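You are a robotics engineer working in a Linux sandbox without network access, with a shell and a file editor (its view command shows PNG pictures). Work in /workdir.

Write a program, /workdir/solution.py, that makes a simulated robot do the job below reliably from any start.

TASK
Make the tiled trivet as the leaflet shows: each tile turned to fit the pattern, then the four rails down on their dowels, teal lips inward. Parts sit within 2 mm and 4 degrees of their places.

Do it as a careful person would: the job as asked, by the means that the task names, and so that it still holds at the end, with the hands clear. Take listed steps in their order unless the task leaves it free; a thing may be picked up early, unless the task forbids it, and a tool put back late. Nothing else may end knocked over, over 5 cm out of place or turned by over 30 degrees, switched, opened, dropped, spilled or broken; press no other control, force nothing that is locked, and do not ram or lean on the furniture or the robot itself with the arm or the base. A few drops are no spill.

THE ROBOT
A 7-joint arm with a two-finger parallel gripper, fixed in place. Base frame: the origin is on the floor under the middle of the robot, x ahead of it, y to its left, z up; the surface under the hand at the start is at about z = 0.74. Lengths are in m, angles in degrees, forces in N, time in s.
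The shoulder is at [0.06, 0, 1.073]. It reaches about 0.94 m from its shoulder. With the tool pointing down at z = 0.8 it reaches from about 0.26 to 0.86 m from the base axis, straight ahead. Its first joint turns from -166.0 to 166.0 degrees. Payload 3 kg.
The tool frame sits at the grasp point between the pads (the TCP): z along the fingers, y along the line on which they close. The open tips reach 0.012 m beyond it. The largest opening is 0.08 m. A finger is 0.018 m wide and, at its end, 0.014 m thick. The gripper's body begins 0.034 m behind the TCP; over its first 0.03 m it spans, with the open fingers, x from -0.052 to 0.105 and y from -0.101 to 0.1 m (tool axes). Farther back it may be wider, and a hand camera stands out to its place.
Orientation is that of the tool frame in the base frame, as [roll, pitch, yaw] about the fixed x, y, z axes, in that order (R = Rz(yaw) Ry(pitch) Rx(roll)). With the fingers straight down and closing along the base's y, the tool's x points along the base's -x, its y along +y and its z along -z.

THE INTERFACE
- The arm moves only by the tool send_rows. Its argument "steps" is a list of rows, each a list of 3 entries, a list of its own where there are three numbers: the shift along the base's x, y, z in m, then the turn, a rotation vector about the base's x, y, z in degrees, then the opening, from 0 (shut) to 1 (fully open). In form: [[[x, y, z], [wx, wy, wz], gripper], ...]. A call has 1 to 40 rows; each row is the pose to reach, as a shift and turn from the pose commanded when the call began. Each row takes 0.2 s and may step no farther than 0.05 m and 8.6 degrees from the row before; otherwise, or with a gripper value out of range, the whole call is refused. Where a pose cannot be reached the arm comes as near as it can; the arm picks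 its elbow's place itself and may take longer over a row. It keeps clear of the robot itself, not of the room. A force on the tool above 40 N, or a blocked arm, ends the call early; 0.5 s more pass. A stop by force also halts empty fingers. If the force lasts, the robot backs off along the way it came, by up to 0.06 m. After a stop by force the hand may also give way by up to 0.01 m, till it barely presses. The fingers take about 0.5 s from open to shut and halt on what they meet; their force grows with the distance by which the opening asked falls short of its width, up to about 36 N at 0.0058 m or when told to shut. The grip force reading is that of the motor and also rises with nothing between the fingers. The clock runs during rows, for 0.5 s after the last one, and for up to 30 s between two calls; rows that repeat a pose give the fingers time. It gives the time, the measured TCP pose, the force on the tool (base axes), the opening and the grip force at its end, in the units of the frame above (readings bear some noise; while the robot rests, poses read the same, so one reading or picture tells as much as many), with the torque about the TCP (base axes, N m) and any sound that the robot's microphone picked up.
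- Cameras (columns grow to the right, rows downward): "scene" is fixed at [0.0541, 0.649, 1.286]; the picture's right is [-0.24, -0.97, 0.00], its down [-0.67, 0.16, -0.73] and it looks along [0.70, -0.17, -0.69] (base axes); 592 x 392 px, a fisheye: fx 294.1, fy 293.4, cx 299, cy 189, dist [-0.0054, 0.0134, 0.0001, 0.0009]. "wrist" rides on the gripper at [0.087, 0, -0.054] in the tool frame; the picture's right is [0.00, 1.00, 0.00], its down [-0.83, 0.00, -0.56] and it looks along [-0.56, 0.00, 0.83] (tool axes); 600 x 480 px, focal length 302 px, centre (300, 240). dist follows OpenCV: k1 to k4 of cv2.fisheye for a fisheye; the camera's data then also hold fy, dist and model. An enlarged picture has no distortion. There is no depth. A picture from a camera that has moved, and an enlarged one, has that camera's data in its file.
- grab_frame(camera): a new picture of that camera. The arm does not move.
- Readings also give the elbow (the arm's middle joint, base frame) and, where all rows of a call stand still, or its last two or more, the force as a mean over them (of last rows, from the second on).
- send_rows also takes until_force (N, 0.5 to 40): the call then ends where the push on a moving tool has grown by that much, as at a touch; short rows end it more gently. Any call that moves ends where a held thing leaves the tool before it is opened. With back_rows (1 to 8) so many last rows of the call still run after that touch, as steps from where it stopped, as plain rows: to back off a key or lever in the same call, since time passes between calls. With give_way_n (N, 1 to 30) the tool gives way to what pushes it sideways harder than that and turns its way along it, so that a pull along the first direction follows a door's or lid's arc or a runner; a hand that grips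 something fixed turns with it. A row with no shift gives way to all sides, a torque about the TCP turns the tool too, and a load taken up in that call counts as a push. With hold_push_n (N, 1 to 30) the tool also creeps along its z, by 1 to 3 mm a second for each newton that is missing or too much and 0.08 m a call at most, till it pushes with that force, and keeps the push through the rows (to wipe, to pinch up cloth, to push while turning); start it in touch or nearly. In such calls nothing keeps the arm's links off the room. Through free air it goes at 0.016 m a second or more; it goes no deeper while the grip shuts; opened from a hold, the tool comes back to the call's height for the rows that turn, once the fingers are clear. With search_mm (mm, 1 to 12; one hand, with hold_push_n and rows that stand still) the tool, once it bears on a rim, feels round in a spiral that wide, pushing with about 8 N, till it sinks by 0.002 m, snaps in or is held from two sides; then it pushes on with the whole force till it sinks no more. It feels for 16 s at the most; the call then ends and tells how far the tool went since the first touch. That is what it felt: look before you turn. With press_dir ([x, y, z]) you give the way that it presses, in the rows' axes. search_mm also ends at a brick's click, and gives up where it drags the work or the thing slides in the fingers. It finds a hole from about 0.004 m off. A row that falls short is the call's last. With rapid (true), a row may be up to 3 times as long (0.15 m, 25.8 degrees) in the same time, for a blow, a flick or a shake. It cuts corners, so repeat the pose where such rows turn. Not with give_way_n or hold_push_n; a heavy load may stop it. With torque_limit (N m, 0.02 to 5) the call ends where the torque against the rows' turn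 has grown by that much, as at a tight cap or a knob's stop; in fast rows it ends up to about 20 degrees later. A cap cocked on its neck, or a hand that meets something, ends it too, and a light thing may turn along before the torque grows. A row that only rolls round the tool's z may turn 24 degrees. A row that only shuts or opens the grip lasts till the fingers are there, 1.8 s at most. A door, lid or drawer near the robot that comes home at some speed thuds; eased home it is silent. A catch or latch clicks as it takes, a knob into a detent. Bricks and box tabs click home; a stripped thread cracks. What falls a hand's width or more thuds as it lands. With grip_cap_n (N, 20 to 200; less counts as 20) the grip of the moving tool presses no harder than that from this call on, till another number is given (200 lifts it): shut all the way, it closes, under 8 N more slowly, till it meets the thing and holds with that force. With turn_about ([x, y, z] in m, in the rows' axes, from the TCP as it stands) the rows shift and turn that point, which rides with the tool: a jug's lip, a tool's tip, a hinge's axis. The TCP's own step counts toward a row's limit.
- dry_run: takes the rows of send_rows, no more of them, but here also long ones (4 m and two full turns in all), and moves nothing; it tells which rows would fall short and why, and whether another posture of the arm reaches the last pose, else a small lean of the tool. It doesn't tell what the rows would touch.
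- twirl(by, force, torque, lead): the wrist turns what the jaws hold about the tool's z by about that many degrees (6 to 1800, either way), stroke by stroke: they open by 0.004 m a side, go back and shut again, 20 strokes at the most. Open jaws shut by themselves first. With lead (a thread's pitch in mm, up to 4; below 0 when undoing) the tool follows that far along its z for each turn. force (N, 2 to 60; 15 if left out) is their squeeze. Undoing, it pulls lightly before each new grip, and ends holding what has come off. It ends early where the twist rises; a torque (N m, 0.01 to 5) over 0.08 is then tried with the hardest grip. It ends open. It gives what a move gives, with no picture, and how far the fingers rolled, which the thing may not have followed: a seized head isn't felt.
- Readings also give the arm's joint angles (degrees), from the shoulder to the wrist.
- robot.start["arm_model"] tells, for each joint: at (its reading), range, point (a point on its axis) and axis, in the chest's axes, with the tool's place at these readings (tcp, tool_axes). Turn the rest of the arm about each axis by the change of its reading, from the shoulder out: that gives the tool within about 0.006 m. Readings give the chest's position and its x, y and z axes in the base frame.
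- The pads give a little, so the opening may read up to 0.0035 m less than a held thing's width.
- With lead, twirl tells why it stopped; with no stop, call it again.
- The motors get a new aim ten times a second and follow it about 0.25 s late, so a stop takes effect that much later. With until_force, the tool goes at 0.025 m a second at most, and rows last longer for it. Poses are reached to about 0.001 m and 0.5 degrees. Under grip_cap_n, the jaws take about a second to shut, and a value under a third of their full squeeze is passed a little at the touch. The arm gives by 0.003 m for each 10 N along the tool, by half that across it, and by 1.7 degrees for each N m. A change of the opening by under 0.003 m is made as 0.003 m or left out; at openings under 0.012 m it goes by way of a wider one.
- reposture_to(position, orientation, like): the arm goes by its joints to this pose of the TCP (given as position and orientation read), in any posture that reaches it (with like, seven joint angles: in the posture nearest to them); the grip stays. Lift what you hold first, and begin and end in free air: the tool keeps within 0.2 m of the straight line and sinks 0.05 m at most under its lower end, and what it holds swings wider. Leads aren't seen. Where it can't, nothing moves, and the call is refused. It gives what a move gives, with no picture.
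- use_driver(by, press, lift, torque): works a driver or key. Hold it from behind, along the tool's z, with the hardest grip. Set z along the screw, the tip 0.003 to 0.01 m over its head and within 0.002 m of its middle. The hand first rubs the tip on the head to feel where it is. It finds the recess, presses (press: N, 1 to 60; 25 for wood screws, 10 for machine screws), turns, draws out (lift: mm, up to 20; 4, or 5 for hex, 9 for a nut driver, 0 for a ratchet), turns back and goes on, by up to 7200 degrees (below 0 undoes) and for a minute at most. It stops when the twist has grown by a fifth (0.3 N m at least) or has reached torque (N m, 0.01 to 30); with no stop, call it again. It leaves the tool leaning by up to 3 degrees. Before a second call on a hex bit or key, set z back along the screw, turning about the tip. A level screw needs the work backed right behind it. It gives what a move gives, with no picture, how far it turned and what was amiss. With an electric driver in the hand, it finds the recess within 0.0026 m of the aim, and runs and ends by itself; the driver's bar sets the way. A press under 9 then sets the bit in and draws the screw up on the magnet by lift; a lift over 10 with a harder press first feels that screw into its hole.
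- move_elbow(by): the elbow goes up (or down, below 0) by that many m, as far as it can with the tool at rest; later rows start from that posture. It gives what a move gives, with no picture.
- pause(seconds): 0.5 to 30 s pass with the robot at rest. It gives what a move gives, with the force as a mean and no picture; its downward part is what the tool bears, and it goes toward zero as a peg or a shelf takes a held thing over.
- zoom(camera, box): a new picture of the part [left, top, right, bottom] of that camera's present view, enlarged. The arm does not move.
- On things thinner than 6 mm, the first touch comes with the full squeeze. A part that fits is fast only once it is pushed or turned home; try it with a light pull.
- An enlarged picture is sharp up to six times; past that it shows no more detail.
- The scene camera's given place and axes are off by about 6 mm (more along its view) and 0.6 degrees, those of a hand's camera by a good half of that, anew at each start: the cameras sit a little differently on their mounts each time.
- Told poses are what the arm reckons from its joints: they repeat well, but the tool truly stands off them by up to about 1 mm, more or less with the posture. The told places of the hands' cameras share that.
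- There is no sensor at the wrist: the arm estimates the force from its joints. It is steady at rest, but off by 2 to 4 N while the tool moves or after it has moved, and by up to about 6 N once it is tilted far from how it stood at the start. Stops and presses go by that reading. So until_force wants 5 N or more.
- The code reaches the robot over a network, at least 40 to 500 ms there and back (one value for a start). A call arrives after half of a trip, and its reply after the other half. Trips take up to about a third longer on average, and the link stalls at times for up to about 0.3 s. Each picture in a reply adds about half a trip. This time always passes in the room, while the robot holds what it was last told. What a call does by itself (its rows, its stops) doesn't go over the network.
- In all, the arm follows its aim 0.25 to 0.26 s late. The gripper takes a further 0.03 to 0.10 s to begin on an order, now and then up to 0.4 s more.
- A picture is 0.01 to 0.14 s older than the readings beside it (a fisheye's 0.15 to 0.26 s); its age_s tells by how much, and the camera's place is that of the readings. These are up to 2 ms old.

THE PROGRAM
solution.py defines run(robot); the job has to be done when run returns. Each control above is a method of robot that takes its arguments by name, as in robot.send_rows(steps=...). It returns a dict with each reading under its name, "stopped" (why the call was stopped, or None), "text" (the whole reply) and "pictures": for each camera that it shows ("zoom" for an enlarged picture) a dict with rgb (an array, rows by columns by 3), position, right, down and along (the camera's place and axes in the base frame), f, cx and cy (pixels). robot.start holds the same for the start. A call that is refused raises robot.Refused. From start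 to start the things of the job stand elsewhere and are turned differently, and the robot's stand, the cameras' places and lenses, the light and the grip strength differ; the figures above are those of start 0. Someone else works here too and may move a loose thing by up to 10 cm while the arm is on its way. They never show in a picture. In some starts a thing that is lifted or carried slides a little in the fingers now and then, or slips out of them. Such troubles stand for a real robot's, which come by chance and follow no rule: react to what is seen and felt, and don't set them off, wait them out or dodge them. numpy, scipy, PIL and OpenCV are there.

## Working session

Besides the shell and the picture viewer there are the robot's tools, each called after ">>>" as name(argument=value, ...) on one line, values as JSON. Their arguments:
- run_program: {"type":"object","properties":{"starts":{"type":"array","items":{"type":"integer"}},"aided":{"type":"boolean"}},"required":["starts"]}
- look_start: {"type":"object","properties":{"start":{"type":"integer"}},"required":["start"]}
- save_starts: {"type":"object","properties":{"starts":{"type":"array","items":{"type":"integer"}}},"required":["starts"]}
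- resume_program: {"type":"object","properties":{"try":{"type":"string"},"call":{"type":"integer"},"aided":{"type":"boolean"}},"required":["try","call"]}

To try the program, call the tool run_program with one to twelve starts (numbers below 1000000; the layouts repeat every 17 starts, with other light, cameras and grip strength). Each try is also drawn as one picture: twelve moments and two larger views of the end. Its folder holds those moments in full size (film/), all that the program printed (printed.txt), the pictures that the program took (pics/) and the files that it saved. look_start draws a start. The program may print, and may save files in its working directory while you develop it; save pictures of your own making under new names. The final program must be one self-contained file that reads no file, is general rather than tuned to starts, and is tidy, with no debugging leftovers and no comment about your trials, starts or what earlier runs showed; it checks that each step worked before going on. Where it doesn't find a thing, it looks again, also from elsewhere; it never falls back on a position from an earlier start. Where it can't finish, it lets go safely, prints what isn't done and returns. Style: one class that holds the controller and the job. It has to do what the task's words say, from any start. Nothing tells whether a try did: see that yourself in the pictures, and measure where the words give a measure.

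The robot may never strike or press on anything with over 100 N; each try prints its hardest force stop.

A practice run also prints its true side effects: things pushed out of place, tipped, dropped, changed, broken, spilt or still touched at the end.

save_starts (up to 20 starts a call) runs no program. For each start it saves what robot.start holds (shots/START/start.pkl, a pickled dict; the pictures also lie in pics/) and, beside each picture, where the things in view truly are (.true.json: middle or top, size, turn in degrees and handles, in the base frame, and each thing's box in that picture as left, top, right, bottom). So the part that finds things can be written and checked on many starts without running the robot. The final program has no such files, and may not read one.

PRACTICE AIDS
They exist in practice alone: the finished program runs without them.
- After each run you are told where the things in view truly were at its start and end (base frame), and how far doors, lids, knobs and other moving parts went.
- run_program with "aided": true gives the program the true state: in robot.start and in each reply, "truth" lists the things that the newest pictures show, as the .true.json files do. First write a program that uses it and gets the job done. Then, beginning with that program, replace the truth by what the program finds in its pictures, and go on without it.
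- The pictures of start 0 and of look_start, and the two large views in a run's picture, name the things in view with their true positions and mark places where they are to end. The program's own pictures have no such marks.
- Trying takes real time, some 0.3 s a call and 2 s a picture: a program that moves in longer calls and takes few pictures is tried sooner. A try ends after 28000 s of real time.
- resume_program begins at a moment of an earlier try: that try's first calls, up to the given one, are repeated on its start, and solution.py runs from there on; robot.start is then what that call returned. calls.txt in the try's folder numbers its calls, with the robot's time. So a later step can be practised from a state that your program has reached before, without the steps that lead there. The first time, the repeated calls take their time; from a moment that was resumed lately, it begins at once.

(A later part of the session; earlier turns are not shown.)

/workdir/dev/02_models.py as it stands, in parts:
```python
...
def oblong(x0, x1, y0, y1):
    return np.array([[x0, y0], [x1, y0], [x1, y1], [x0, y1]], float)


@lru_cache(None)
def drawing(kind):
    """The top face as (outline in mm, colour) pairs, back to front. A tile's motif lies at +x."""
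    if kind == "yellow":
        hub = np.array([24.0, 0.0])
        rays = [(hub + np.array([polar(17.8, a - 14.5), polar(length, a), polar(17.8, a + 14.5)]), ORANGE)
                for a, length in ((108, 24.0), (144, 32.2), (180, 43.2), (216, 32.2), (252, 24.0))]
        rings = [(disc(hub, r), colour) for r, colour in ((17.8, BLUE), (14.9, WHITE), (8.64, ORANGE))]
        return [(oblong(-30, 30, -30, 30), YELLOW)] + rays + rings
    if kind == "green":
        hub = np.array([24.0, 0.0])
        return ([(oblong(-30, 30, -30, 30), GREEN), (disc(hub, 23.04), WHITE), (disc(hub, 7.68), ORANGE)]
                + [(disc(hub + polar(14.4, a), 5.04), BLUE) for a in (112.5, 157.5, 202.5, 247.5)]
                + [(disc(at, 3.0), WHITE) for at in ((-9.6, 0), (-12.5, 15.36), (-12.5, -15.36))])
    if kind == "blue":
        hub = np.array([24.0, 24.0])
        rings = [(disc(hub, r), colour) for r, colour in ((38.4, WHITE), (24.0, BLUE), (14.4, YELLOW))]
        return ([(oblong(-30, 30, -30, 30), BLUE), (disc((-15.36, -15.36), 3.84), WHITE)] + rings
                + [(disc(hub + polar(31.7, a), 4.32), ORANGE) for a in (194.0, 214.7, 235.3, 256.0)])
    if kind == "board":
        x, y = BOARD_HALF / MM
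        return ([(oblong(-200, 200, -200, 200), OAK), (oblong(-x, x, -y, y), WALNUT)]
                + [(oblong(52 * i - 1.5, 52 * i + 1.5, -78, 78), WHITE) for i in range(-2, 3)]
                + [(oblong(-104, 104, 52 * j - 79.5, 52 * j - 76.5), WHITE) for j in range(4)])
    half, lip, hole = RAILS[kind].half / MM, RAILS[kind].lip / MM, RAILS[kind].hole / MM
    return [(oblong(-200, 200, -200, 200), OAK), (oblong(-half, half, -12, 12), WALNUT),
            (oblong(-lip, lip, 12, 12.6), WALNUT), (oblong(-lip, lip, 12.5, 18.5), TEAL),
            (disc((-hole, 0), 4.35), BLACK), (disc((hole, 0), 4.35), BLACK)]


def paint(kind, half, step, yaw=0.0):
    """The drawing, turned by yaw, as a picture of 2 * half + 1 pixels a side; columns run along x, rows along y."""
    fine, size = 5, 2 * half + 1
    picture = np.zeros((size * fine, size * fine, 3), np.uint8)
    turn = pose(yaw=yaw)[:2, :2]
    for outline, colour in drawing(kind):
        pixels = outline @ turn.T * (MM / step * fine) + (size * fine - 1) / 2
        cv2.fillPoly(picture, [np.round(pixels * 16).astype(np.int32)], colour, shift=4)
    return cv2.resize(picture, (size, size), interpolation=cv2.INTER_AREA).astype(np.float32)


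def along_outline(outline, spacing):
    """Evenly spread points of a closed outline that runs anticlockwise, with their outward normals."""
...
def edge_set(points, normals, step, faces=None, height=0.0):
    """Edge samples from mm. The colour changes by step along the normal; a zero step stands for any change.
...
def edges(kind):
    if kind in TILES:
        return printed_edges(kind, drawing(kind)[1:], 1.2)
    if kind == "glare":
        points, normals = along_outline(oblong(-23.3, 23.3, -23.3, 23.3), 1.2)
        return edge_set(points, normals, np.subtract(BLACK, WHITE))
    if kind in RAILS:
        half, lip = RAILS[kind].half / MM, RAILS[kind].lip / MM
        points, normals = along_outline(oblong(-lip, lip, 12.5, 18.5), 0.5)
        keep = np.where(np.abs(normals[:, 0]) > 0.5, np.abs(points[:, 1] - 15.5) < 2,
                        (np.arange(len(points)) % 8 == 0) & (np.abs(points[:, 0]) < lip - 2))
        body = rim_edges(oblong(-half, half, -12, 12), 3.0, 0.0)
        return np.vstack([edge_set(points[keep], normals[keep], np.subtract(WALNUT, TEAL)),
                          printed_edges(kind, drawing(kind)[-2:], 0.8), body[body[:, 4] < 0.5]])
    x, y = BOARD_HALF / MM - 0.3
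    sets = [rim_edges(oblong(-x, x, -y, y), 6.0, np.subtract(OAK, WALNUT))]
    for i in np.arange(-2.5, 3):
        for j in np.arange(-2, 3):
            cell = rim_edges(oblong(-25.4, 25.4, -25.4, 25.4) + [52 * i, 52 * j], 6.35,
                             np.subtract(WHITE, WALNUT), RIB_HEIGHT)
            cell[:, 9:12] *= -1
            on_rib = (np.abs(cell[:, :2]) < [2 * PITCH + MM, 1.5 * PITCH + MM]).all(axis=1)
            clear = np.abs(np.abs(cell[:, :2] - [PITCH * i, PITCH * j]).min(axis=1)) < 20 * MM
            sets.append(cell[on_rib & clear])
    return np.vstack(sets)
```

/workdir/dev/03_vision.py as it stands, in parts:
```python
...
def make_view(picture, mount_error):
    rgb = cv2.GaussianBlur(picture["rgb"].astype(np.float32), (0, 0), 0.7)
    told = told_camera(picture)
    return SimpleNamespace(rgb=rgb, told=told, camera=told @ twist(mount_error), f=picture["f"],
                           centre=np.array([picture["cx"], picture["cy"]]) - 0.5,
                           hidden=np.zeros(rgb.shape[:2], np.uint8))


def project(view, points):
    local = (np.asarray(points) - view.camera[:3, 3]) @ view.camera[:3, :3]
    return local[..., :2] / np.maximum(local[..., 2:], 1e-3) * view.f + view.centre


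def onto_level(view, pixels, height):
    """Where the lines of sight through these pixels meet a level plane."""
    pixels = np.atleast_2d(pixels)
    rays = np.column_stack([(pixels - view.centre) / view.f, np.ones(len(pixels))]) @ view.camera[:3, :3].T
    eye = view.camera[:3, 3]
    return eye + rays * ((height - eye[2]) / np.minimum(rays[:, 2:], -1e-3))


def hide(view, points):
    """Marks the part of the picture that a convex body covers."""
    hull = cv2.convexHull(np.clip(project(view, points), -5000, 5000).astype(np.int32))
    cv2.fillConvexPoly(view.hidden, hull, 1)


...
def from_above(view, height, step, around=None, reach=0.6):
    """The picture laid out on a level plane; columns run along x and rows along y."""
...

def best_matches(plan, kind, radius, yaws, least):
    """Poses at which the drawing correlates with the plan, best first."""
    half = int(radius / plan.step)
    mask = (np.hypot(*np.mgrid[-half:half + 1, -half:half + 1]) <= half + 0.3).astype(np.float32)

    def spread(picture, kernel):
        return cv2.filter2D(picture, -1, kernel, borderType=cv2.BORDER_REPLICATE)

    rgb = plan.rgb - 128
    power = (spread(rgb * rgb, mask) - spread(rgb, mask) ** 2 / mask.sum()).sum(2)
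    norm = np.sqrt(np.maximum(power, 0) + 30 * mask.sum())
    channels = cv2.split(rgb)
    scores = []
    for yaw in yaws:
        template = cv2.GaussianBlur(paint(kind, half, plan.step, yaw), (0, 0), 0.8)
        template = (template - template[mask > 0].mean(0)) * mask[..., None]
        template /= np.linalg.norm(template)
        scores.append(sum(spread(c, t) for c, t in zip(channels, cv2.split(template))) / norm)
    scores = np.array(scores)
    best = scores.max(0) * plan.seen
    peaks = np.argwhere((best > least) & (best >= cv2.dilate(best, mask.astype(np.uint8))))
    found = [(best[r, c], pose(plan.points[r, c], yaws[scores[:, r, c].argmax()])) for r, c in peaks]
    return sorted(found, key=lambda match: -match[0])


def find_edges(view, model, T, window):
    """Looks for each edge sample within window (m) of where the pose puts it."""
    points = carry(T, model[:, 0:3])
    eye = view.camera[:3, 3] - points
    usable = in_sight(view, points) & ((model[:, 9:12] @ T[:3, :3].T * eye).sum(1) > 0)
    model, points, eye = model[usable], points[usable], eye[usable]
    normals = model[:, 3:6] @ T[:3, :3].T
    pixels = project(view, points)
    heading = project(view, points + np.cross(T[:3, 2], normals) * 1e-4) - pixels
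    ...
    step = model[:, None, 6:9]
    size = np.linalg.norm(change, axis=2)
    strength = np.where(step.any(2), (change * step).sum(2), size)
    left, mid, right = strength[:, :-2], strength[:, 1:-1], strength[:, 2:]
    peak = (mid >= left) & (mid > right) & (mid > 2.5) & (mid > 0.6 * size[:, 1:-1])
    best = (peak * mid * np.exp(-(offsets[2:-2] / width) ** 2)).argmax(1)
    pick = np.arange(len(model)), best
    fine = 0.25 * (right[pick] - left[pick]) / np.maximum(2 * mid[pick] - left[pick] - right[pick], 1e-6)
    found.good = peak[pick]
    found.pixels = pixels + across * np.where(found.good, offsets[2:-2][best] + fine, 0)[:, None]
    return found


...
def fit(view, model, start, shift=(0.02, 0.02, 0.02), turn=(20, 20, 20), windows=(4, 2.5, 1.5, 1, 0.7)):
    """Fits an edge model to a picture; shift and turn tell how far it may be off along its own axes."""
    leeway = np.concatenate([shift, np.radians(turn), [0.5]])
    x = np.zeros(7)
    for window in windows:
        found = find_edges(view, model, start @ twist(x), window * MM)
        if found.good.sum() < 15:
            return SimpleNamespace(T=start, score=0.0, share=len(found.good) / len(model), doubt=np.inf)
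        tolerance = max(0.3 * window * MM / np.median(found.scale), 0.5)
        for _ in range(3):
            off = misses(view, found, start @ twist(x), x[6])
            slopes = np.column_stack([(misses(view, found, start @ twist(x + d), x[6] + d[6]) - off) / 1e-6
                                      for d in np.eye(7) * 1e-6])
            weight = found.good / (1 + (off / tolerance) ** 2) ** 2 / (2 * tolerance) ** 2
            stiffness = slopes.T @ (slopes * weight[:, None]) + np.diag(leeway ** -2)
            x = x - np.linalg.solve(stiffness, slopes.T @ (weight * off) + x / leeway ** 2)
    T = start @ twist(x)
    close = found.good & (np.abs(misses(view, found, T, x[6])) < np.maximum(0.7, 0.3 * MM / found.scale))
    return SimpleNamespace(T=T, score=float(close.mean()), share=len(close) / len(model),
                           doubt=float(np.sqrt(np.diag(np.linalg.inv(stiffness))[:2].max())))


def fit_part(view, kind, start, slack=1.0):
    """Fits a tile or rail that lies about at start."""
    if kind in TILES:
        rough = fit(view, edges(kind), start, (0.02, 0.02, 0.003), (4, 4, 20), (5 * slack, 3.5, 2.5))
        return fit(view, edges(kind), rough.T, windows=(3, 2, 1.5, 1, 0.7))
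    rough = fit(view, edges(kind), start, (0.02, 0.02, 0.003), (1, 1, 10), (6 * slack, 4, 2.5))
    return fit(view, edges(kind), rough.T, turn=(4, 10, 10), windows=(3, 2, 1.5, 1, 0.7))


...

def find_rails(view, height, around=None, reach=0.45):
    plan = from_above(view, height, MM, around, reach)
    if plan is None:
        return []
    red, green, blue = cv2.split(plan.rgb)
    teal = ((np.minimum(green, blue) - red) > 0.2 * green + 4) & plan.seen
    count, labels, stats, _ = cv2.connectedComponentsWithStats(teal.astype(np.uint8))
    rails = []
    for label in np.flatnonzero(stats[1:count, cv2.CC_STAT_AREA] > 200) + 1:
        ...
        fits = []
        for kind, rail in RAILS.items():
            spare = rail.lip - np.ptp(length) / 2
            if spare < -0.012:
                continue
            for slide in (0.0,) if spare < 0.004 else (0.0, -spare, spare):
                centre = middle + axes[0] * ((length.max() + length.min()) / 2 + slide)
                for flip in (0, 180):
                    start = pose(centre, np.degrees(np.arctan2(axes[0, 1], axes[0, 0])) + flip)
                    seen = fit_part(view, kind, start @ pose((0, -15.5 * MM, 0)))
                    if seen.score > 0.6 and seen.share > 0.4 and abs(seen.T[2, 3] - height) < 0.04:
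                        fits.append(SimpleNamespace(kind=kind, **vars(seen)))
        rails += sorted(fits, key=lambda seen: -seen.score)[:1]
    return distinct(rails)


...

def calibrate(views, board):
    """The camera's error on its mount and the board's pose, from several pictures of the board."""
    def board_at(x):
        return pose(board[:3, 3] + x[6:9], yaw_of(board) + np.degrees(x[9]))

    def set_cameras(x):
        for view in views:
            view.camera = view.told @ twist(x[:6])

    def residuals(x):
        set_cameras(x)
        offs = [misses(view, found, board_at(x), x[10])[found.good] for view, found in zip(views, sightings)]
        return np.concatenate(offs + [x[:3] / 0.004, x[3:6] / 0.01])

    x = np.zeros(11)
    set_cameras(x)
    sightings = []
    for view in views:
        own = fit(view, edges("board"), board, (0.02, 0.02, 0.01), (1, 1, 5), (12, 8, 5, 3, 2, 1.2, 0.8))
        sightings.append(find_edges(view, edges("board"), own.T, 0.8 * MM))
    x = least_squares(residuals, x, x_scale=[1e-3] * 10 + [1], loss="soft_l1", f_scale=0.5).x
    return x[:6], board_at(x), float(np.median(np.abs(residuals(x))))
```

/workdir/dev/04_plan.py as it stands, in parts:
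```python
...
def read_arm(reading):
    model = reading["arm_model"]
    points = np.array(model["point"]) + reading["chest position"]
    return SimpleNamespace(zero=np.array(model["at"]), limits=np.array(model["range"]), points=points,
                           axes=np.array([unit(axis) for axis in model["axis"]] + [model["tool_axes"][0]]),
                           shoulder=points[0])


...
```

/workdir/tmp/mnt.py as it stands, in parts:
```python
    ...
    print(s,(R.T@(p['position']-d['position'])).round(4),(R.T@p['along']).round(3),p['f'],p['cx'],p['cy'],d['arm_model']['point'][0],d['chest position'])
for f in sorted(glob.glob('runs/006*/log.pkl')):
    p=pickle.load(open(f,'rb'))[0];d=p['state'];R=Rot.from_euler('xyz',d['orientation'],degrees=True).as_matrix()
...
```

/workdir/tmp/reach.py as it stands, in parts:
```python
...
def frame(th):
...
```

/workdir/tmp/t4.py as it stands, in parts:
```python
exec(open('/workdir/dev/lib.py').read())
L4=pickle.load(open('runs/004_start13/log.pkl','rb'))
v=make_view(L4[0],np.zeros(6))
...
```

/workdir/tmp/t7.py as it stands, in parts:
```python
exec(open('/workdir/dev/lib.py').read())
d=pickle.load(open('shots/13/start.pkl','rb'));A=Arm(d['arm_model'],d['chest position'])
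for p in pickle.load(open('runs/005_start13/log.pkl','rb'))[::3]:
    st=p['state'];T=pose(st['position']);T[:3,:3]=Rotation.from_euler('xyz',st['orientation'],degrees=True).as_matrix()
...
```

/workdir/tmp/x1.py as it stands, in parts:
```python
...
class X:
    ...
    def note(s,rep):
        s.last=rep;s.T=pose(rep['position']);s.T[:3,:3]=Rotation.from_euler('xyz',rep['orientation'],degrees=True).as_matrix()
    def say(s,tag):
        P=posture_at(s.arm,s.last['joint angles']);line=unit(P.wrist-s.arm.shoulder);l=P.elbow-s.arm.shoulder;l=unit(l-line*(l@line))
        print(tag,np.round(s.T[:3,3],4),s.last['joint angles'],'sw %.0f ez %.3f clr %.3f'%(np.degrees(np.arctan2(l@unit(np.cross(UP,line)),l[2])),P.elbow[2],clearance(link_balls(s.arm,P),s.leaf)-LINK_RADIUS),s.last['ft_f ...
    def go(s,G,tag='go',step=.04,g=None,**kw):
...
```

View /workdir/tmp/a.png

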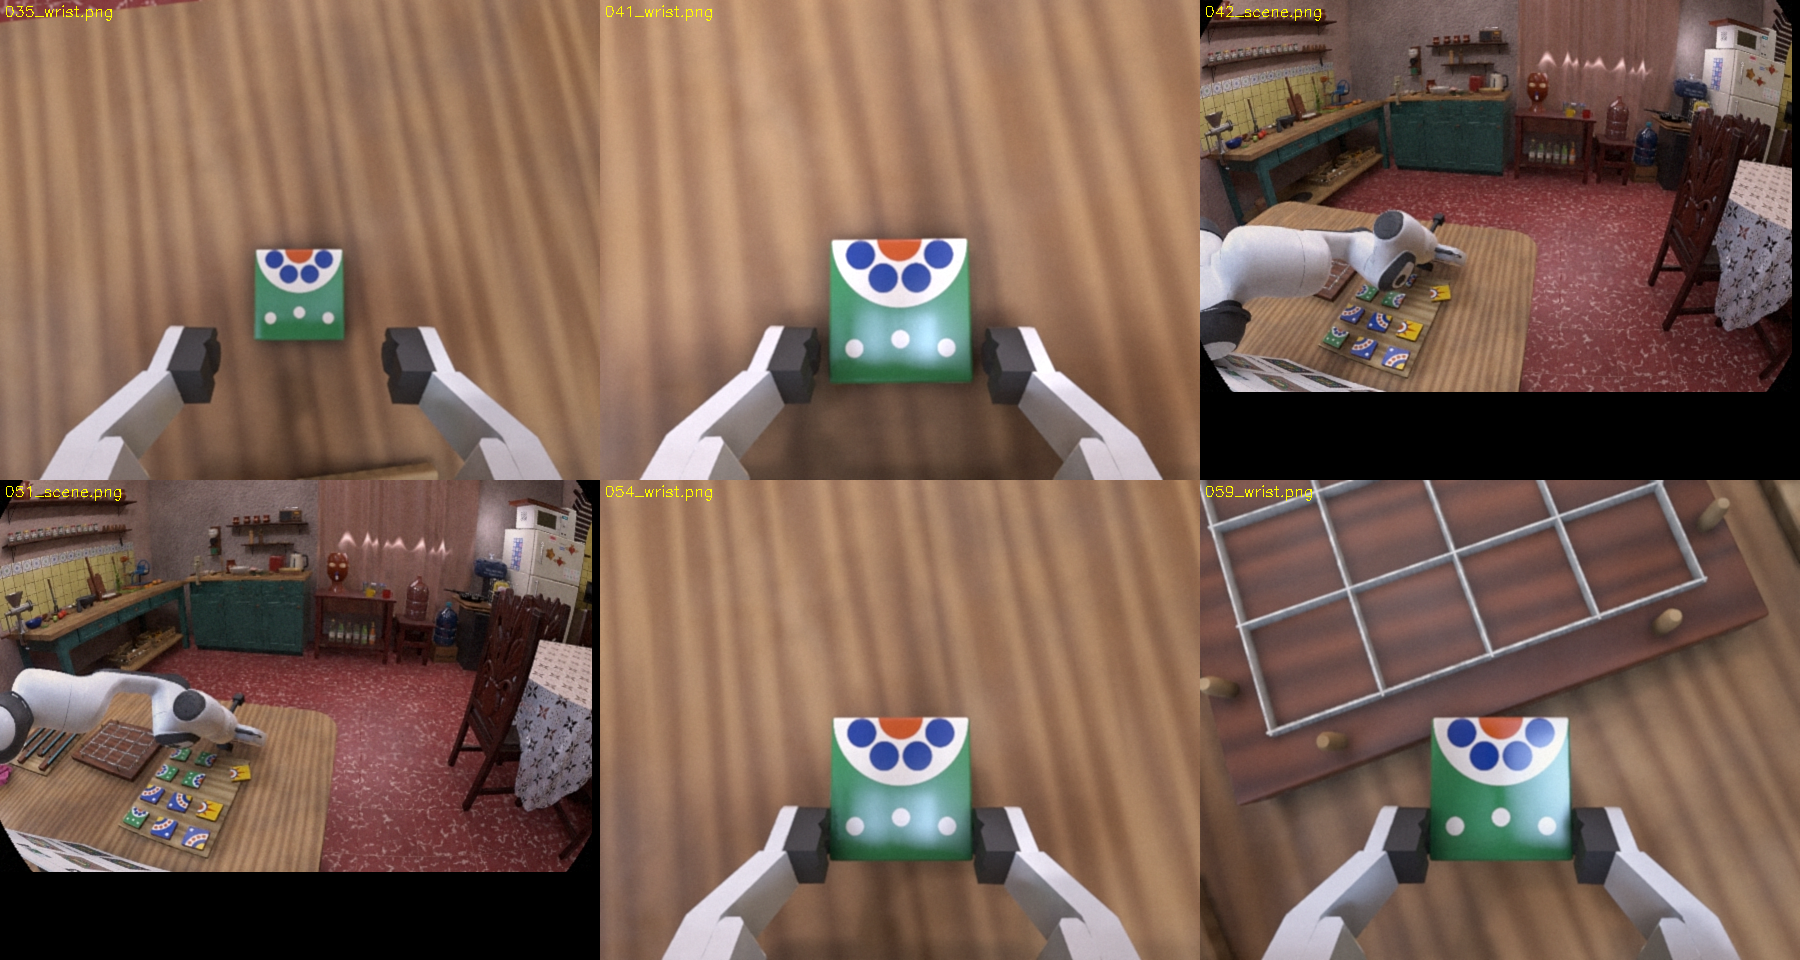

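```bash
cd /workdir
cat > dev/01_head.py <<'E'
"""Makes the tiled trivet: twelve tiles into their pockets, then four rails onto their dowels.

Everything is found with the hand camera, by fitting drawn models of the things to its pictures.
Poses are 4x4 matrices in the base frame; a part's frame sits in the middle of its top face.
"""
from functools import lru_cache
from itertools import product
from types import SimpleNamespace

import cv2
import numpy as np
from scipy.ndimage import map_coordinates
from scipy.optimize import least_squares, minimize
from scipy.spatial.transform import Rotation

MM = 0.001
UP = np.array([0.0, 0.0, 1.0])

# The kit.
PITCH = 52 * MM
TILE_HALF, TILE_THICK = 24 * MM, 10 * MM
BOARD_HALF, BOARD_THICK = np.array([130, 104]) * MM, 20 * MM
RIB_HEIGHT, MAT_THICK = 4 * MM, 9 * MM
DOWEL_HEIGHT, DOWEL_RADIUS = 12 * MM, 4 * MM
RAIL_THICK, RAIL_BACK, RAIL_LIP = 14.5 * MM, -12 * MM, 18.8 * MM
RAILS = {  # half lengths of body and lip, place of the holes, place on the board
    "short rail": SimpleNamespace(half=79.2 * MM, lip=72.2 * MM, hole=52 * MM, seat=117.75 * MM),
    "long rail": SimpleNamespace(half=129.6 * MM, lip=105.75 * MM, hole=78 * MM, seat=91.75 * MM),
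}
TILES = ("yellow tile", "green tile", "blue tile")
SHEET_WIDTH, SHEET_LENGTH, SHEET_LEAN, STAND_DEPTH = 0.424, 0.302, 30.0, 0.19
WHITE, BLUE, GREEN = (225, 225, 225), (35, 60, 165), (45, 130, 75)
YELLOW, ORANGE, TEAL = (225, 185, 35), (195, 70, 30), (50, 150, 175)
WALNUT, OAK, BLACK = (105, 65, 60), (160, 125, 90), (25, 15, 12)
TABLE_HEIGHT = 0.74

# The robot.
UPPER_ARM, FOREARM, ELBOW_OFFSET, LINK_RADIUS = 0.316, 0.384, 0.0825, 0.056
WRIST_OFFSET, WRIST_HEIGHT = 0.088, 0.207
SHORTEST_STRETCH, LONGEST_STRETCH = 0.25, 0.715
TIP, FINGER_HALF, FINGER_THICK, FULL_OPENING = 12 * MM, 9 * MM, 14 * MM, 0.08
CAMERA_PLACE, CAMERA_AXIS = np.array([0.087, 0.0, -0.054]), np.array([-0.56, 0.0, 0.83])

# The handling. Fingers don't fit between seated parts, so parts are held by their upper half.
GRIP_DEPTH, FINGER_ROOM = 4.7 * MM, 4 * MM
HOVER, CARRY_HEIGHT = 38 * MM, 22 * MM
LEAST_DROP, GREATEST_DROP = 2.5 * MM, 8 * MM
TOUCH_FORCE, PRESS_FORCE = 7, 15


# ---------------------------------------------------------------- geometry

def pose(position=(0, 0, 0), yaw=0.0):
    c, s = np.cos(np.radians(yaw)), np.sin(np.radians(yaw))
    T = np.array([[c, -s, 0, 0], [s, c, 0, 0], [0, 0, 1, 0], [0, 0, 0, 1]])
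    T[:3, 3] = position
    return T


def twist(step):
    """A pose from a shift and a rotation vector in radians."""
    T = pose(step[:3])
    T[:3, :3] = cv2.Rodrigues(np.array(step[3:6], float))[0]
    return T


def turned(by):
    """A pose from a rotation vector in degrees."""
    return twist([0, 0, 0, *np.radians(by)])


def hand(position, yaw, tilt=0.0):
    """A tool pose, fingers down and the camera behind as seen along yaw; tilt swings the fingers toward the camera."""
    return pose(position, yaw) @ turned((0, 180 + tilt, 0))


def moved_to(T, position):
    return pose(position - T[:3, 3]) @ T


def raised(T, by):
    return pose(by * UP) @ T


def carry(T, points):
    return np.asarray(points) @ T[:3, :3].T + T[:3, 3]


def unit(vector):
    return np.asarray(vector) / np.linalg.norm(vector)


def wrap(angle):
    return (angle + 180.0) % 360.0 - 180.0


def bearing(vector):
    return np.degrees(np.arctan2(vector[1], vector[0]))


def yaw_of(T):
    """The turn about the vertical, of a part that lies face up or of a tool that points down."""
    return bearing([T[1, 1] + np.sign(T[2, 2]) * T[0, 0], np.sign(T[2, 2]) * T[1, 0] - T[0, 1]])


def slope_of(T):
    return np.degrees(np.arccos(min(1.0, abs(T[2, 2]))))


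def turn_between(A, B):
    return Rotation.from_matrix(B[:3, :3] @ A[:3, :3].T).as_rotvec(degrees=True)


def gap(A, B):
    return float(np.linalg.norm(A[:2, 3] - B[:2, 3]))


def near(A, B, distance, angle):
    return np.linalg.norm(A[:3, 3] - B[:3, 3]) < distance and np.linalg.norm(turn_between(A, B)) < angle


def polar(radius, angle):
    return radius * np.array([np.cos(np.radians(angle)), np.sin(np.radians(angle))])


def lattice(low, high, spacing):
    """Points that fill a box, its corners included."""
    return np.array(list(product(*[np.linspace(a, b, int(np.ceil(abs(b - a) / spacing)) + 1)
                                   for a, b in zip(low, high)])))


def glide(A, B, step=0.04, spin=None):
    """The poses after A on a straight way to B; spin is the turn about the vertical, else the shorter one."""
    spin = wrap(yaw_of(B) - yaw_of(A)) if spin is None else spin
    lean = A[:3, :3].T @ turn_between(A, pose(yaw=-spin) @ B)
    shift = B[:3, 3] - A[:3, 3]
    count = int(np.ceil(max(np.linalg.norm(shift) / step, (abs(spin) + np.linalg.norm(lean)) / 7.5, 1)))
    return [moved_to(pose(yaw=spin * share) @ A @ turned(lean * share), A[:3, 3] + shift * share)
            for share in np.arange(1, count + 1) / count]


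# ---------------------------------------------------------------- the kit

def leaflet_steps():
    """Each part's kind and place on the board, in the leaflet's order."""
    def tile(kind, x, y, yaw):
        return kind, pose((x * PITCH, y * PITCH, TILE_THICK), yaw)

    def rail(kind, side):
        return kind, pose((*polar(RAILS[kind].seat, side), RAIL_THICK), side + 90)

    return ([tile("yellow tile", -0.5, 0, 0), tile("yellow tile", 0.5, 0, 180)]
            + [tile("green tile", 1.5, 0, 0), tile("green tile", -1.5, 0, 180)]
            + [tile("green tile", x, y, 90 * y) for y in (1, -1) for x in (-0.5, 0.5)]
            + [tile("blue tile", 1.5 * x, y, bearing((x, y)) - 45) for y in (1, -1) for x in (-1, 1)]
            + [rail("short rail", 0), rail("short rail", 180), rail("long rail", 90), rail("long rail", 270)])


def part_box(kind):
    """The least and greatest corner of a part in its own frame."""
    if kind in TILES:
        return np.array([-TILE_HALF, -TILE_HALF, -TILE_THICK]), np.array([TILE_HALF, TILE_HALF, 0.0])
    half = RAILS[kind].half
    return np.array([-half, RAIL_BACK, -RAIL_THICK]), np.array([half, RAIL_LIP, 0.0])


@lru_cache(None)
def part_points(kind):
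    return lattice(*part_box(kind), 0.015)


def width_of(kind):
    low, high = part_box(kind)
    return high[1] - low[1]


def sheet_of(stand):
    """The frame of the leaflet's sheet, x out of its face and z up along it, from the middle of the stand's front."""
    return raised(stand, 4 * MM) @ turned((0, -SHEET_LEAN, 0))


E
python - <<'E'
s=open('/workdir/dev/02_models.py').read()
for k in('yellow','green','blue'): s=s.replace(f'kind == "{k}"',f'kind == "{k} tile"')
s=s.replace('''    if kind == "glare":
        points, normals = along_outline(oblong(-23.3, 23.3, -23.3, 23.3), 1.2)
        return edge_set(points, normals, np.subtract(BLACK, WHITE))
''','')
s=s.replace('''def paint(kind, half, step, yaw=0.0):
    """The drawing, turned by yaw, as a picture of 2 * half + 1 pixels a side; columns run along x, rows along y."""
''','''def round_mask(half):
    return (np.hypot(*np.mgrid[-half:half + 1, -half:half + 1]) <= half + 0.3).astype(np.float32)


@lru_cache(None)
def template(kind, half, step, yaw):
    """A round patch of the drawing, turned by yaw, with no mean and unit norm; columns run along x, rows along y."""
''')
s=s.replace('''    return cv2.resize(picture, (size, size), interpolation=cv2.INTER_AREA).astype(np.float32)
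''','''    patch = cv2.resize(picture, (size, size), interpolation=cv2.INTER_AREA).astype(np.float32)
    patch, mask = cv2.GaussianBlur(patch, (0, 0), 0.8), round_mask(half)
    patch = (patch - patch[mask > 0].mean(0)) * mask[..., None]
    return cv2.split(patch / np.linalg.norm(patch))
''')
s=s.rstrip()+'''


def moved_edges(model, T):
    turn = T[:3, :3].T
    return np.hstack([carry(T, model[:, 0:3]), model[:, 3:6] @ turn, model[:, 6:9], model[:, 9:12] @ turn])


'''
open('/workdir/dev/02_models.py','w').write(s)

s=open('/workdir/dev/03_vision.py').read()
s=s.replace('''    hull = cv2.convexHull(np.clip(project(view, points), -5000, 5000).astype(np.int32))
    cv2.fillConvexPoly(view.hidden, hull, 1)
''','''    ahead = points[(points - view.camera[:3, 3]) @ view.camera[:3, 2] > 0.01]
    if len(ahead) > 2:
        cv2.fillConvexPoly(view.hidden, cv2.convexHull(project(view, ahead).astype(np.int32)), 1)


def behind(view, bodies):
    """A copy of the view in which these bodies are hidden too."""
    view = SimpleNamespace(**{**vars(view), "hidden": view.hidden.copy()})
    for points in bodies:
        hide(view, points)
    return view
''')
a=s.index('def best_matches');b=s.index('def find_edges')
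s=s[:a]+'''def best_matches(plan, kinds, radius, yaws, least):
    """The places where one of the drawings correlates with the plan, best first, as lists of (kind, pose)."""
    half = int(radius / plan.step)
    mask = round_mask(half)

    def spread(picture, kernel):
        return cv2.filter2D(picture, -1, kernel, borderType=cv2.BORDER_REPLICATE)

    rgb = plan.rgb - 128
    power = (spread(rgb * rgb, mask) - spread(rgb, mask) ** 2 / mask.sum()).sum(2)
    norm = np.sqrt(np.maximum(power, 0) + 30 * mask.sum())
    channels = cv2.split(rgb)
    scores = np.array([[sum(map(spread, channels, template(kind, half, plan.step, yaw))) / norm for yaw in yaws]
                       for kind in kinds])
    best = scores.max((0, 1)) * plan.seen
    peaks = np.argwhere((best > least) & (best >= cv2.dilate(best, mask.astype(np.uint8))))
    return [[(kinds[k], pose(plan.points[row, column], yaws[scores[k, :, row, column].argmax()]))
             for k in np.argsort(-scores[:, :, row, column].max(1))]
            for row, column in sorted(peaks, key=lambda peak: -best[tuple(peak)])]


'''+s[b:]
s=s.replace("    found.good = peak[pick]\n","    found.good, found.strength = peak[pick], mid[pick]\n")
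s=s.replace("return SimpleNamespace(T=start, score=0.0, share=len(found.good) / len(model), doubt=np.inf)","return SimpleNamespace(T=start, score=0.0, support=0.0, share=0.0, doubt=np.inf)")
s=s.replace('''    return SimpleNamespace(T=T, score=float(close.mean()), share=len(close) / len(model),
''','''    return SimpleNamespace(T=T, score=float(close.mean()), share=len(close) / len(model),
                           support=float((close * np.minimum(found.strength / 15, 1)).mean()),
''')
s=s.replace('''    """Fits an edge model to a picture; shift and turn tell how far it may be off along its own axes."""
''','''    """Fits an edge model to a picture; shift and turn tell how far it may be off along its own axes.

    Of the model's edges, share is in sight; of those, score was found in place, and support with good contrast.
    """
''')
a=s.index('def fit_part');b=s.index('def find_rails')
s=s[:a]+'''def fit_part(view, kind, start):
    """The tile or rail that lies about at start, or None."""
    turn = (4, 4, 20) if kind in TILES else (1, 1, 10)
    seen = fit(view, edges(kind), start, (0.02, 0.02, 0.003), turn, (5, 3.5, 2.5))
    seen = fit(view, edges(kind), seen.T, turn=(20, 20, 20) if kind in TILES else (4, 10, 10),
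               windows=(3, 2, 1.5, 1, 0.7))
    sure = seen.score > (0.8 if kind in TILES else 0.65) and seen.share > 0.4 and near(start, seen.T, 0.03, 35)
    return SimpleNamespace(kind=kind, missed=0, **vars(seen)) if sure else None


def find_tiles(view, height, around, reach):
    plan = from_above(view, height, 2.5 * MM, around, reach)
    tiles = []
    for guesses in best_matches(plan, TILES, 22 * MM, range(0, 360, 10), 0.5)[:20] if plan else []:
        tiles.append(next(filter(None, (fit_part(view, *guess) for guess in guesses[:2])), None))
    return list(filter(None, tiles))


'''+s[b:]
s=s.replace("def find_rails(view, height, around=None, reach=0.45):","def find_rails(view, height, around, reach):")
a=s.index('                    start = pose(centre');b=s.index('def calibrate')
s=s[:a]+'''                    start = pose(centre, bearing(axes[0]) + flip) @ pose((0, -15.5 * MM, 0))
                    fits.append(fit_part(view, kind, start))
        rails += sorted(filter(None, fits), key=lambda seen: -seen.support)[:1]
    return rails


def same_part(one, other):
    """Whether two sightings lie too close together to be of two parts."""
    level = abs(one.T[2, 3] - other.T[2, 3]) < 6 * MM + 3 * max(one.doubt, other.doubt)
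    return (one.kind in TILES) == (other.kind in TILES) and gap(one.T, other.T) < (0.025 if level else 0.012)


def board_guesses(view, height):
    """Poses worth trying for the bare board: each grid of ribs in view, shifted by whole pockets."""
    plan = from_above(view, height, 5 * MM)
    shifts = [pose((i * PITCH, j * PITCH, 0)) for i in (-1, 0, 1) for j in (-1, 0, 1)]
    shifts += [pose((i * PITCH, j * PITCH, 0), 90) for i in (-0.5, 0.5) for j in (-0.5, 0.5)]
    for (_, start), in best_matches(plan, ["board"], 0.14, range(0, 180, 3), 0.3)[:2] if plan else []:
        grid = fit(view, edges("board"), start, (0.02, 0.02, 0.005), (0.01, 0.01, 10), (12, 8, 5, 3)).T
        yield from (grid @ shift for shift in shifts)


def stand_faces():
    half = SHEET_WIDTH / 2
    return [carry(sheet_of(np.eye(4)), lattice((0, -half, 0), (0, half, SHEET_LENGTH), 0.05)),
            lattice((-STAND_DEPTH, -half, 0), (0, half, 0), 0.05)]


def find_stand(views, table):
    """The pose of the leaflet's stand whose outline covers the most paper in the views, or None."""
    faces, papers, seeds = stand_faces(), [], []
    for view in views:
        brightness = np.maximum(view.rgb.max(2), 1)
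        paper = np.where(brightness > 70, np.clip((view.rgb.min(2) / brightness - 0.78) / 0.08, -1, 1), -1)
        paper = cv2.morphologyEx(paper, cv2.MORPH_OPEN, np.ones((3, 3)))
        paper = cv2.morphologyEx(paper, cv2.MORPH_CLOSE, np.ones((15, 15))) * (view.hidden == 0)
        papers.append(paper)
        lump = cv2.blur(paper, (81, 81))
        if lump.max() > 0.3:
            seeds.append(onto_level(view, np.unravel_index(lump.argmax(), lump.shape)[::-1], table + 0.1)[0])

    def stand_at(x):
        return pose((x[0], x[1], table), 200 * x[2])

    def misfit(x):
        return -sum(paper[behind(view, [carry(stand_at(x), face) for face in faces]).hidden > 0].sum()
                    for view, paper in zip(views, papers))

    def improve(x, size):
        simplex = x + size * np.vstack([np.zeros(3), np.eye(3)])
        return minimize(misfit, x, method="Nelder-Mead", options=dict(initial_simplex=simplex, xatol=MM, fatol=20))

    if not seeds:
        return None
    starts = sorted((np.array([*(seed[:2] + polar(0.08, yaw)), yaw / 200])
                     for seed in seeds for yaw in range(0, 360, 20)), key=misfit)
    best = improve(min((improve(x, 0.04) for x in starts[:8]), key=lambda result: result.fun).x, 0.015)
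    return stand_at(best.x) if best.fun < -15000 else None


'''+s[b:]
open('/workdir/dev/03_vision.py','w').write(s)

s=open('/workdir/dev/04_plan.py').read()
s=s.rstrip()+'''


@lru_cache(None)
def finger_points(opening):
    inner = opening / 2
    tip = lattice((-FINGER_HALF, inner, 0), (FINGER_HALF, inner + FINGER_THICK, TIP), 6 * MM)
    root = lattice((-0.011, inner, -0.034), (0.011, inner + 0.028, -0.028), 0.012)
    return [np.vstack([tip, root]) * [1, side, 1] for side in (1, -1)]


@lru_cache(None)
def palm_points():
    return lattice((-0.044, -0.101, -0.034), (0.036, 0.101, -0.034), 0.017)


@lru_cache(None)
def body_points():
    """The gripper's body and the camera."""
    return np.vstack([palm_points(), lattice((-0.052, -0.101, -0.1), (0.036, 0.101, -0.045), 0.03),
                      lattice((0.07, -0.022, -0.042), (0.105, 0.022, -0.042), 0.02),
                      lattice((0.05, -0.022, -0.09), (0.118, 0.022, -0.06), 0.025)])


@lru_cache(None)
def grips(kind):
    """The ways to hold a part, as (cost, tool pose in the part's frame), cheapest first."""
    low, high = part_box(kind)
    sides, offsets, far = (((0, 90, 180, 270), (0, 7, -7, 13, -13, 18), 13) if kind in TILES
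                           else ((0, 180), (0, 25, -25, 50, -50), 40))
    ways = []
    for side, offset, tilt in product(sides, offsets, (0, 10, -10, 20, 30, 35, 40, 45)):
        depth = GRIP_DEPTH + 3 * MM * min(abs(tilt) / 30, 1)
        height = np.dot(polar(1, abs(tilt)), (TIP, FINGER_HALF)) - depth
        grip = pose((0, (low[1] + high[1]) / 2, height), side) @ hand((offset * MM, 0, 0), 0, tilt)
        ways.append((abs(tilt) / 8 + (offset / far) ** 2, grip))
    return sorted(ways, key=lambda way: way[0])


def viewpoint(target, distance, yaw, tilt):
    """The tool pose from which the camera looks at the target."""
    T = hand(np.zeros(3), yaw, tilt)
    return moved_to(T, target - carry(T, CAMERA_PLACE + distance * CAMERA_AXIS))


def shortfall(value, wanted):
    """0 where a margin is as wide as wanted, up to 1 where it is gone."""
    return max(0.0, 1 - value / wanted)


'''
open('/workdir/dev/04_plan.py','w').write(s)
E
cat > dev/lib.py <<'E'
import glob,pickle,json,time,sys
exec(''.join(open(f).read() for f in sorted(glob.glob('/workdir/dev/0[1-5]_*.py'))))
np.set_printoptions(suppress=True,linewidth=200)
def loadpic(f):
    p=json.load(open(f[:-4]+'.json')); p['rgb']=cv2.imread(f)[:,:,::-1].copy(); return p
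def desc(T): 
    e=Rotation.from_matrix(T[:3,:3]).as_euler('xyz',degrees=True)
    return '(%.1f %.1f %.1f) rp %.1f %.1f yaw %.2f'%(*(T[:3,3]*1e3),*e)
def draw(view,items,sc=1):
    im=view.rgb[:,:,::-1].clip(0,255).astype(np.uint8).copy();im[view.hidden>0]//=2
    im=cv2.resize(im,None,fx=sc,fy=sc,interpolation=cv2.INTER_CUBIC)
    for k,T in items:
        f=find_edges(view,edges(k) if isinstance(k,str) else k,T,.7*MM)
        for u,g in zip(project(view,carry(T,f.model[:,:3])),f.good): cv2.circle(im,tuple(np.round(((u+.5)*sc-.5)).astype(int)),0 if sc<2 else 1,(0,255,0) if g else (0,0,255),-1)
    return im
def toolof(st):
    T=pose(st['position']);T[:3,:3]=Rotation.from_euler('xyz',st['orientation'],degrees=True).as_matrix();return T
def fing(v,p):
    st=p['state'];T=toolof(st)
    for f in finger_points(round(st['grip_width'],3)): hide(v,carry(T,f))
    hide(v,carry(T,palm_points()))
    return v
E
cat > tmp/t8.py <<'E'
exec(open('/workdir/dev/lib.py').read())
for f in ['runs/004_start13']+sorted(glob.glob('runs/006*')):
    L=pickle.load(open(f+'/log.pkl','rb'))[:2];V=[fing(make_view(p,np.zeros(6)),p) for p in L];t=time.time()
    st=find_stand(V,.74);print(f,'stand',st is not None and desc(st),'%.1fs'%(time.time()-t))
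    for v in V:
        t=time.time();R=[fit(v,edges('board'),g,turn=(.01,.01,10),windows=(3,2,1.5)) for g in board_guesses(v,.76)]
        R=sorted([r for r in R if r.share>.4],key=lambda r:-r.support)
        print('   board',[(desc(r.T),round(r.support,2),round(r.score,2),round(r.share,2)) for r in R[:1]],[round(r.support,2) for r in R[1:4]],'%.1fs'%(time.time()-t))
        t=time.time();T=find_tiles(v,.759,None,.6);t1=time.time();Rl=find_rails(v,.763,None,.6);print('   tiles',len(T),np.round([k.score for k in T],2),'%.1fs'%(t1-t),'rails',[(r.kind[0],round(r.score,2),round(r.support,2)) for r in Rl],'%.1fs'%(time.time()-t1))
E
python tmp/t8.py
```

```text
runs/004_start13 stand (444.0 -276.7 740.0) rp 0.0 0.0 yaw 0.34 1.9s
   board [('(698.6 78.9 760.4) rp -0.0 0.0 yaw 90.23', 0.83, 0.86, 0.57)] [0.8, 0.69, 0.68] 1.1s
   tiles 12 [0.88 0.9  0.96 0.95 1.   0.97 0.96 1.   1.   0.97 0.97 0.98] 5.6s rails [('l', 0.99, 0.98), ('s', 1.0, 0.99), ('l', 0.99, 0.99), ('s', 1.0, 1.0)] 1.7s
   board [('(698.4 80.5 759.7) rp 0.0 0.0 yaw 90.41', 0.83, 0.89, 0.52)] [0.66, 0.6, 0.6] 0.6s
   tiles 8 [0.97 0.95 1.   1.   1.   0.98 1.   0.92] 2.2s rails [('l', 0.99, 0.98), ('s', 1.0, 1.0)] 1.0s
runs/006_start17 stand (611.6 83.0 740.0) rp 0.0 0.0 yaw 44.79 0.8s
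   board [('(551.3 484.3 749.5) rp 0.0 0.0 yaw -135.25', 0.73, 0.78, 0.41)] [0.71, 0.49, 0.45] 0.9s
   tiles 10 [0.8  0.95 0.95 0.96 0.94 0.99 0.98 0.99 0.99 0.98] 4.1s rails [] 0.5s
   board [('(542.8 517.5 755.1) rp 0.0 -0.0 yaw 134.52', 0.77, 0.83, 0.57)] [0.59, 0.57, 0.56] 1.2s
   tiles 10 [0.95 0.84 0.98 0.99 1.   0.97 0.97 0.94 0.97 0.96] 4.8s rails [('l', 0.95, 0.95), ('s', 0.93, 0.91), ('l', 0.97, 0.97), ('s', 1.0, 0.99)] 2.5s
runs/006_start18 stand (441.8 -372.0 740.0) rp 0.0 0.0 yaw 0.62 1.0s
   board [('(695.9 -17.4 766.5) rp 0.0 -0.0 yaw 90.01', 0.72, 0.78, 0.57)] [0.58, 0.54, 0.53] 0.9s
   tiles 11 [1.   0.86 0.94 1.   0.94 0.83 0.99 0.97 0.96 0.99 0.99] 4.8s rails [('l', 0.95, 0.89), ('s', 0.95, 0.87), ('l', 0.97, 0.93), ('s', 0.98, 0.98)] 1.4s
   board [('(674.0 5.7 756.2) rp -0.0 0.0 yaw 179.98', 0.71, 0.77, 0.47)] [0.68, 0.65, 0.61] 0.9s
   tiles 0 [] 4.2s rails [('l', 0.98, 0.98), ('s', 1.0, 1.0), ('l', 0.98, 0.88), ('s', 1.0, 0.99)] 1.8s
runs/006_start19 stand (225.5 -345.1 740.0) rp 0.0 0.0 yaw 161.38 0.8s
   board [('(743.4 -22.7 756.9) rp 0.0 -0.0 yaw 89.91', 0.41, 0.53, 0.57)] [0.41, 0.34, 0.31] 1.0s
   tiles 12 [0.97 0.93 0.9  0.92 0.98 1.   0.98 1.   0.99 0.98 0.98 0.98] 4.4s rails [('l', 0.93, 0.87), ('s', 1.0, 0.97), ('l', 1.0, 0.96), ('s', 0.99, 0.98)] 2.5s
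   board [('(721.6 6.2 746.6) rp -0.0 0.0 yaw 179.82', 0.39, 0.46, 0.43)] [0.36, 0.34, 0.31] 0.9s
   tiles 1 [0.98] 5.4s rails [] 0.6s
runs/006_start21 stand (539.4 150.9 740.0) rp 0.0 0.0 yaw 44.83 1.0s
   board [] [] 0.6s
   tiles 12 [0.97 1.   1.   1.   0.93 1.   1.   1.   0.98 1.   1.   0.86] 4.3s rails [] 0.5s
   board [('(476.0 584.4 755.5) rp 0.0 0.0 yaw 134.78', 0.86, 0.87, 0.57)] [0.81, 0.74, 0.7] 0.8s
   tiles 12 [0.98 0.99 0.99 1.   1.   0.99 0.97 1.   1.   0.95 0.97 1.  ] 4.4s rails [('l', 1.0, 0.99), ('s', 1.0, 1.0), ('l', 1.0, 1.0), ('s', 1.0, 1.0)] 1.5s
runs/006_start23 stand (440.1 -374.4 740.0) rp 0.0 0.0 yaw 0.35 0.8s
   board [('(688.4 -21.9 766.7) rp -0.0 -0.0 yaw 89.69', 0.53, 0.61, 0.57)] [0.43, 0.42, 0.38] 0.7s
   tiles 12 [0.96 0.97 0.99 0.97 1.   0.98 0.99 1.   1.   0.97 0.95 0.97] 4.4s rails [('l', 0.96, 0.9), ('s', 1.0, 0.97), ('l', 0.99, 0.96), ('s', 1.0, 1.0)] 1.5s
   board [('(673.7 2.8 760.1) rp -0.0 0.0 yaw 179.55', 0.72, 0.76, 0.46)] [0.7, 0.62, 0.48] 1.0s
   tiles 0 [] 4.8s rails [('l', 1.0, 1.0), ('s', 1.0, 1.0), ('s', 1.0, 0.97)] 1.6s
runs/006_start26 stand (645.6 46.3 740.0) rp 0.0 0.0 yaw 45.19 0.8s
   board [('(578.4 446.5 758.5) rp 0.0 0.0 yaw -134.94', 0.7, 0.74, 0.48)] [0.7, 0.64, 0.52] 0.7s
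   tiles 11 [0.95 0.98 0.95 1.   1.   1.   0.97 1.   1.   1.   1.  ] 4.1s rails [] 0.5s
   board [('(575.2 478.1 762.6) rp 0.0 -0.0 yaw 134.87', 0.8, 0.85, 0.57)] [0.62, 0.58, 0.58] 0.8s
   tiles 12 [0.98 0.97 0.97 1.   1.   1.   1.   1.   1.   0.96 1.   0.99] 3.9s rails [('l', 0.99, 0.93), ('l', 0.96, 0.94), ('s', 0.99, 0.99), ('s', 1.0, 1.0)] 1.7s
```

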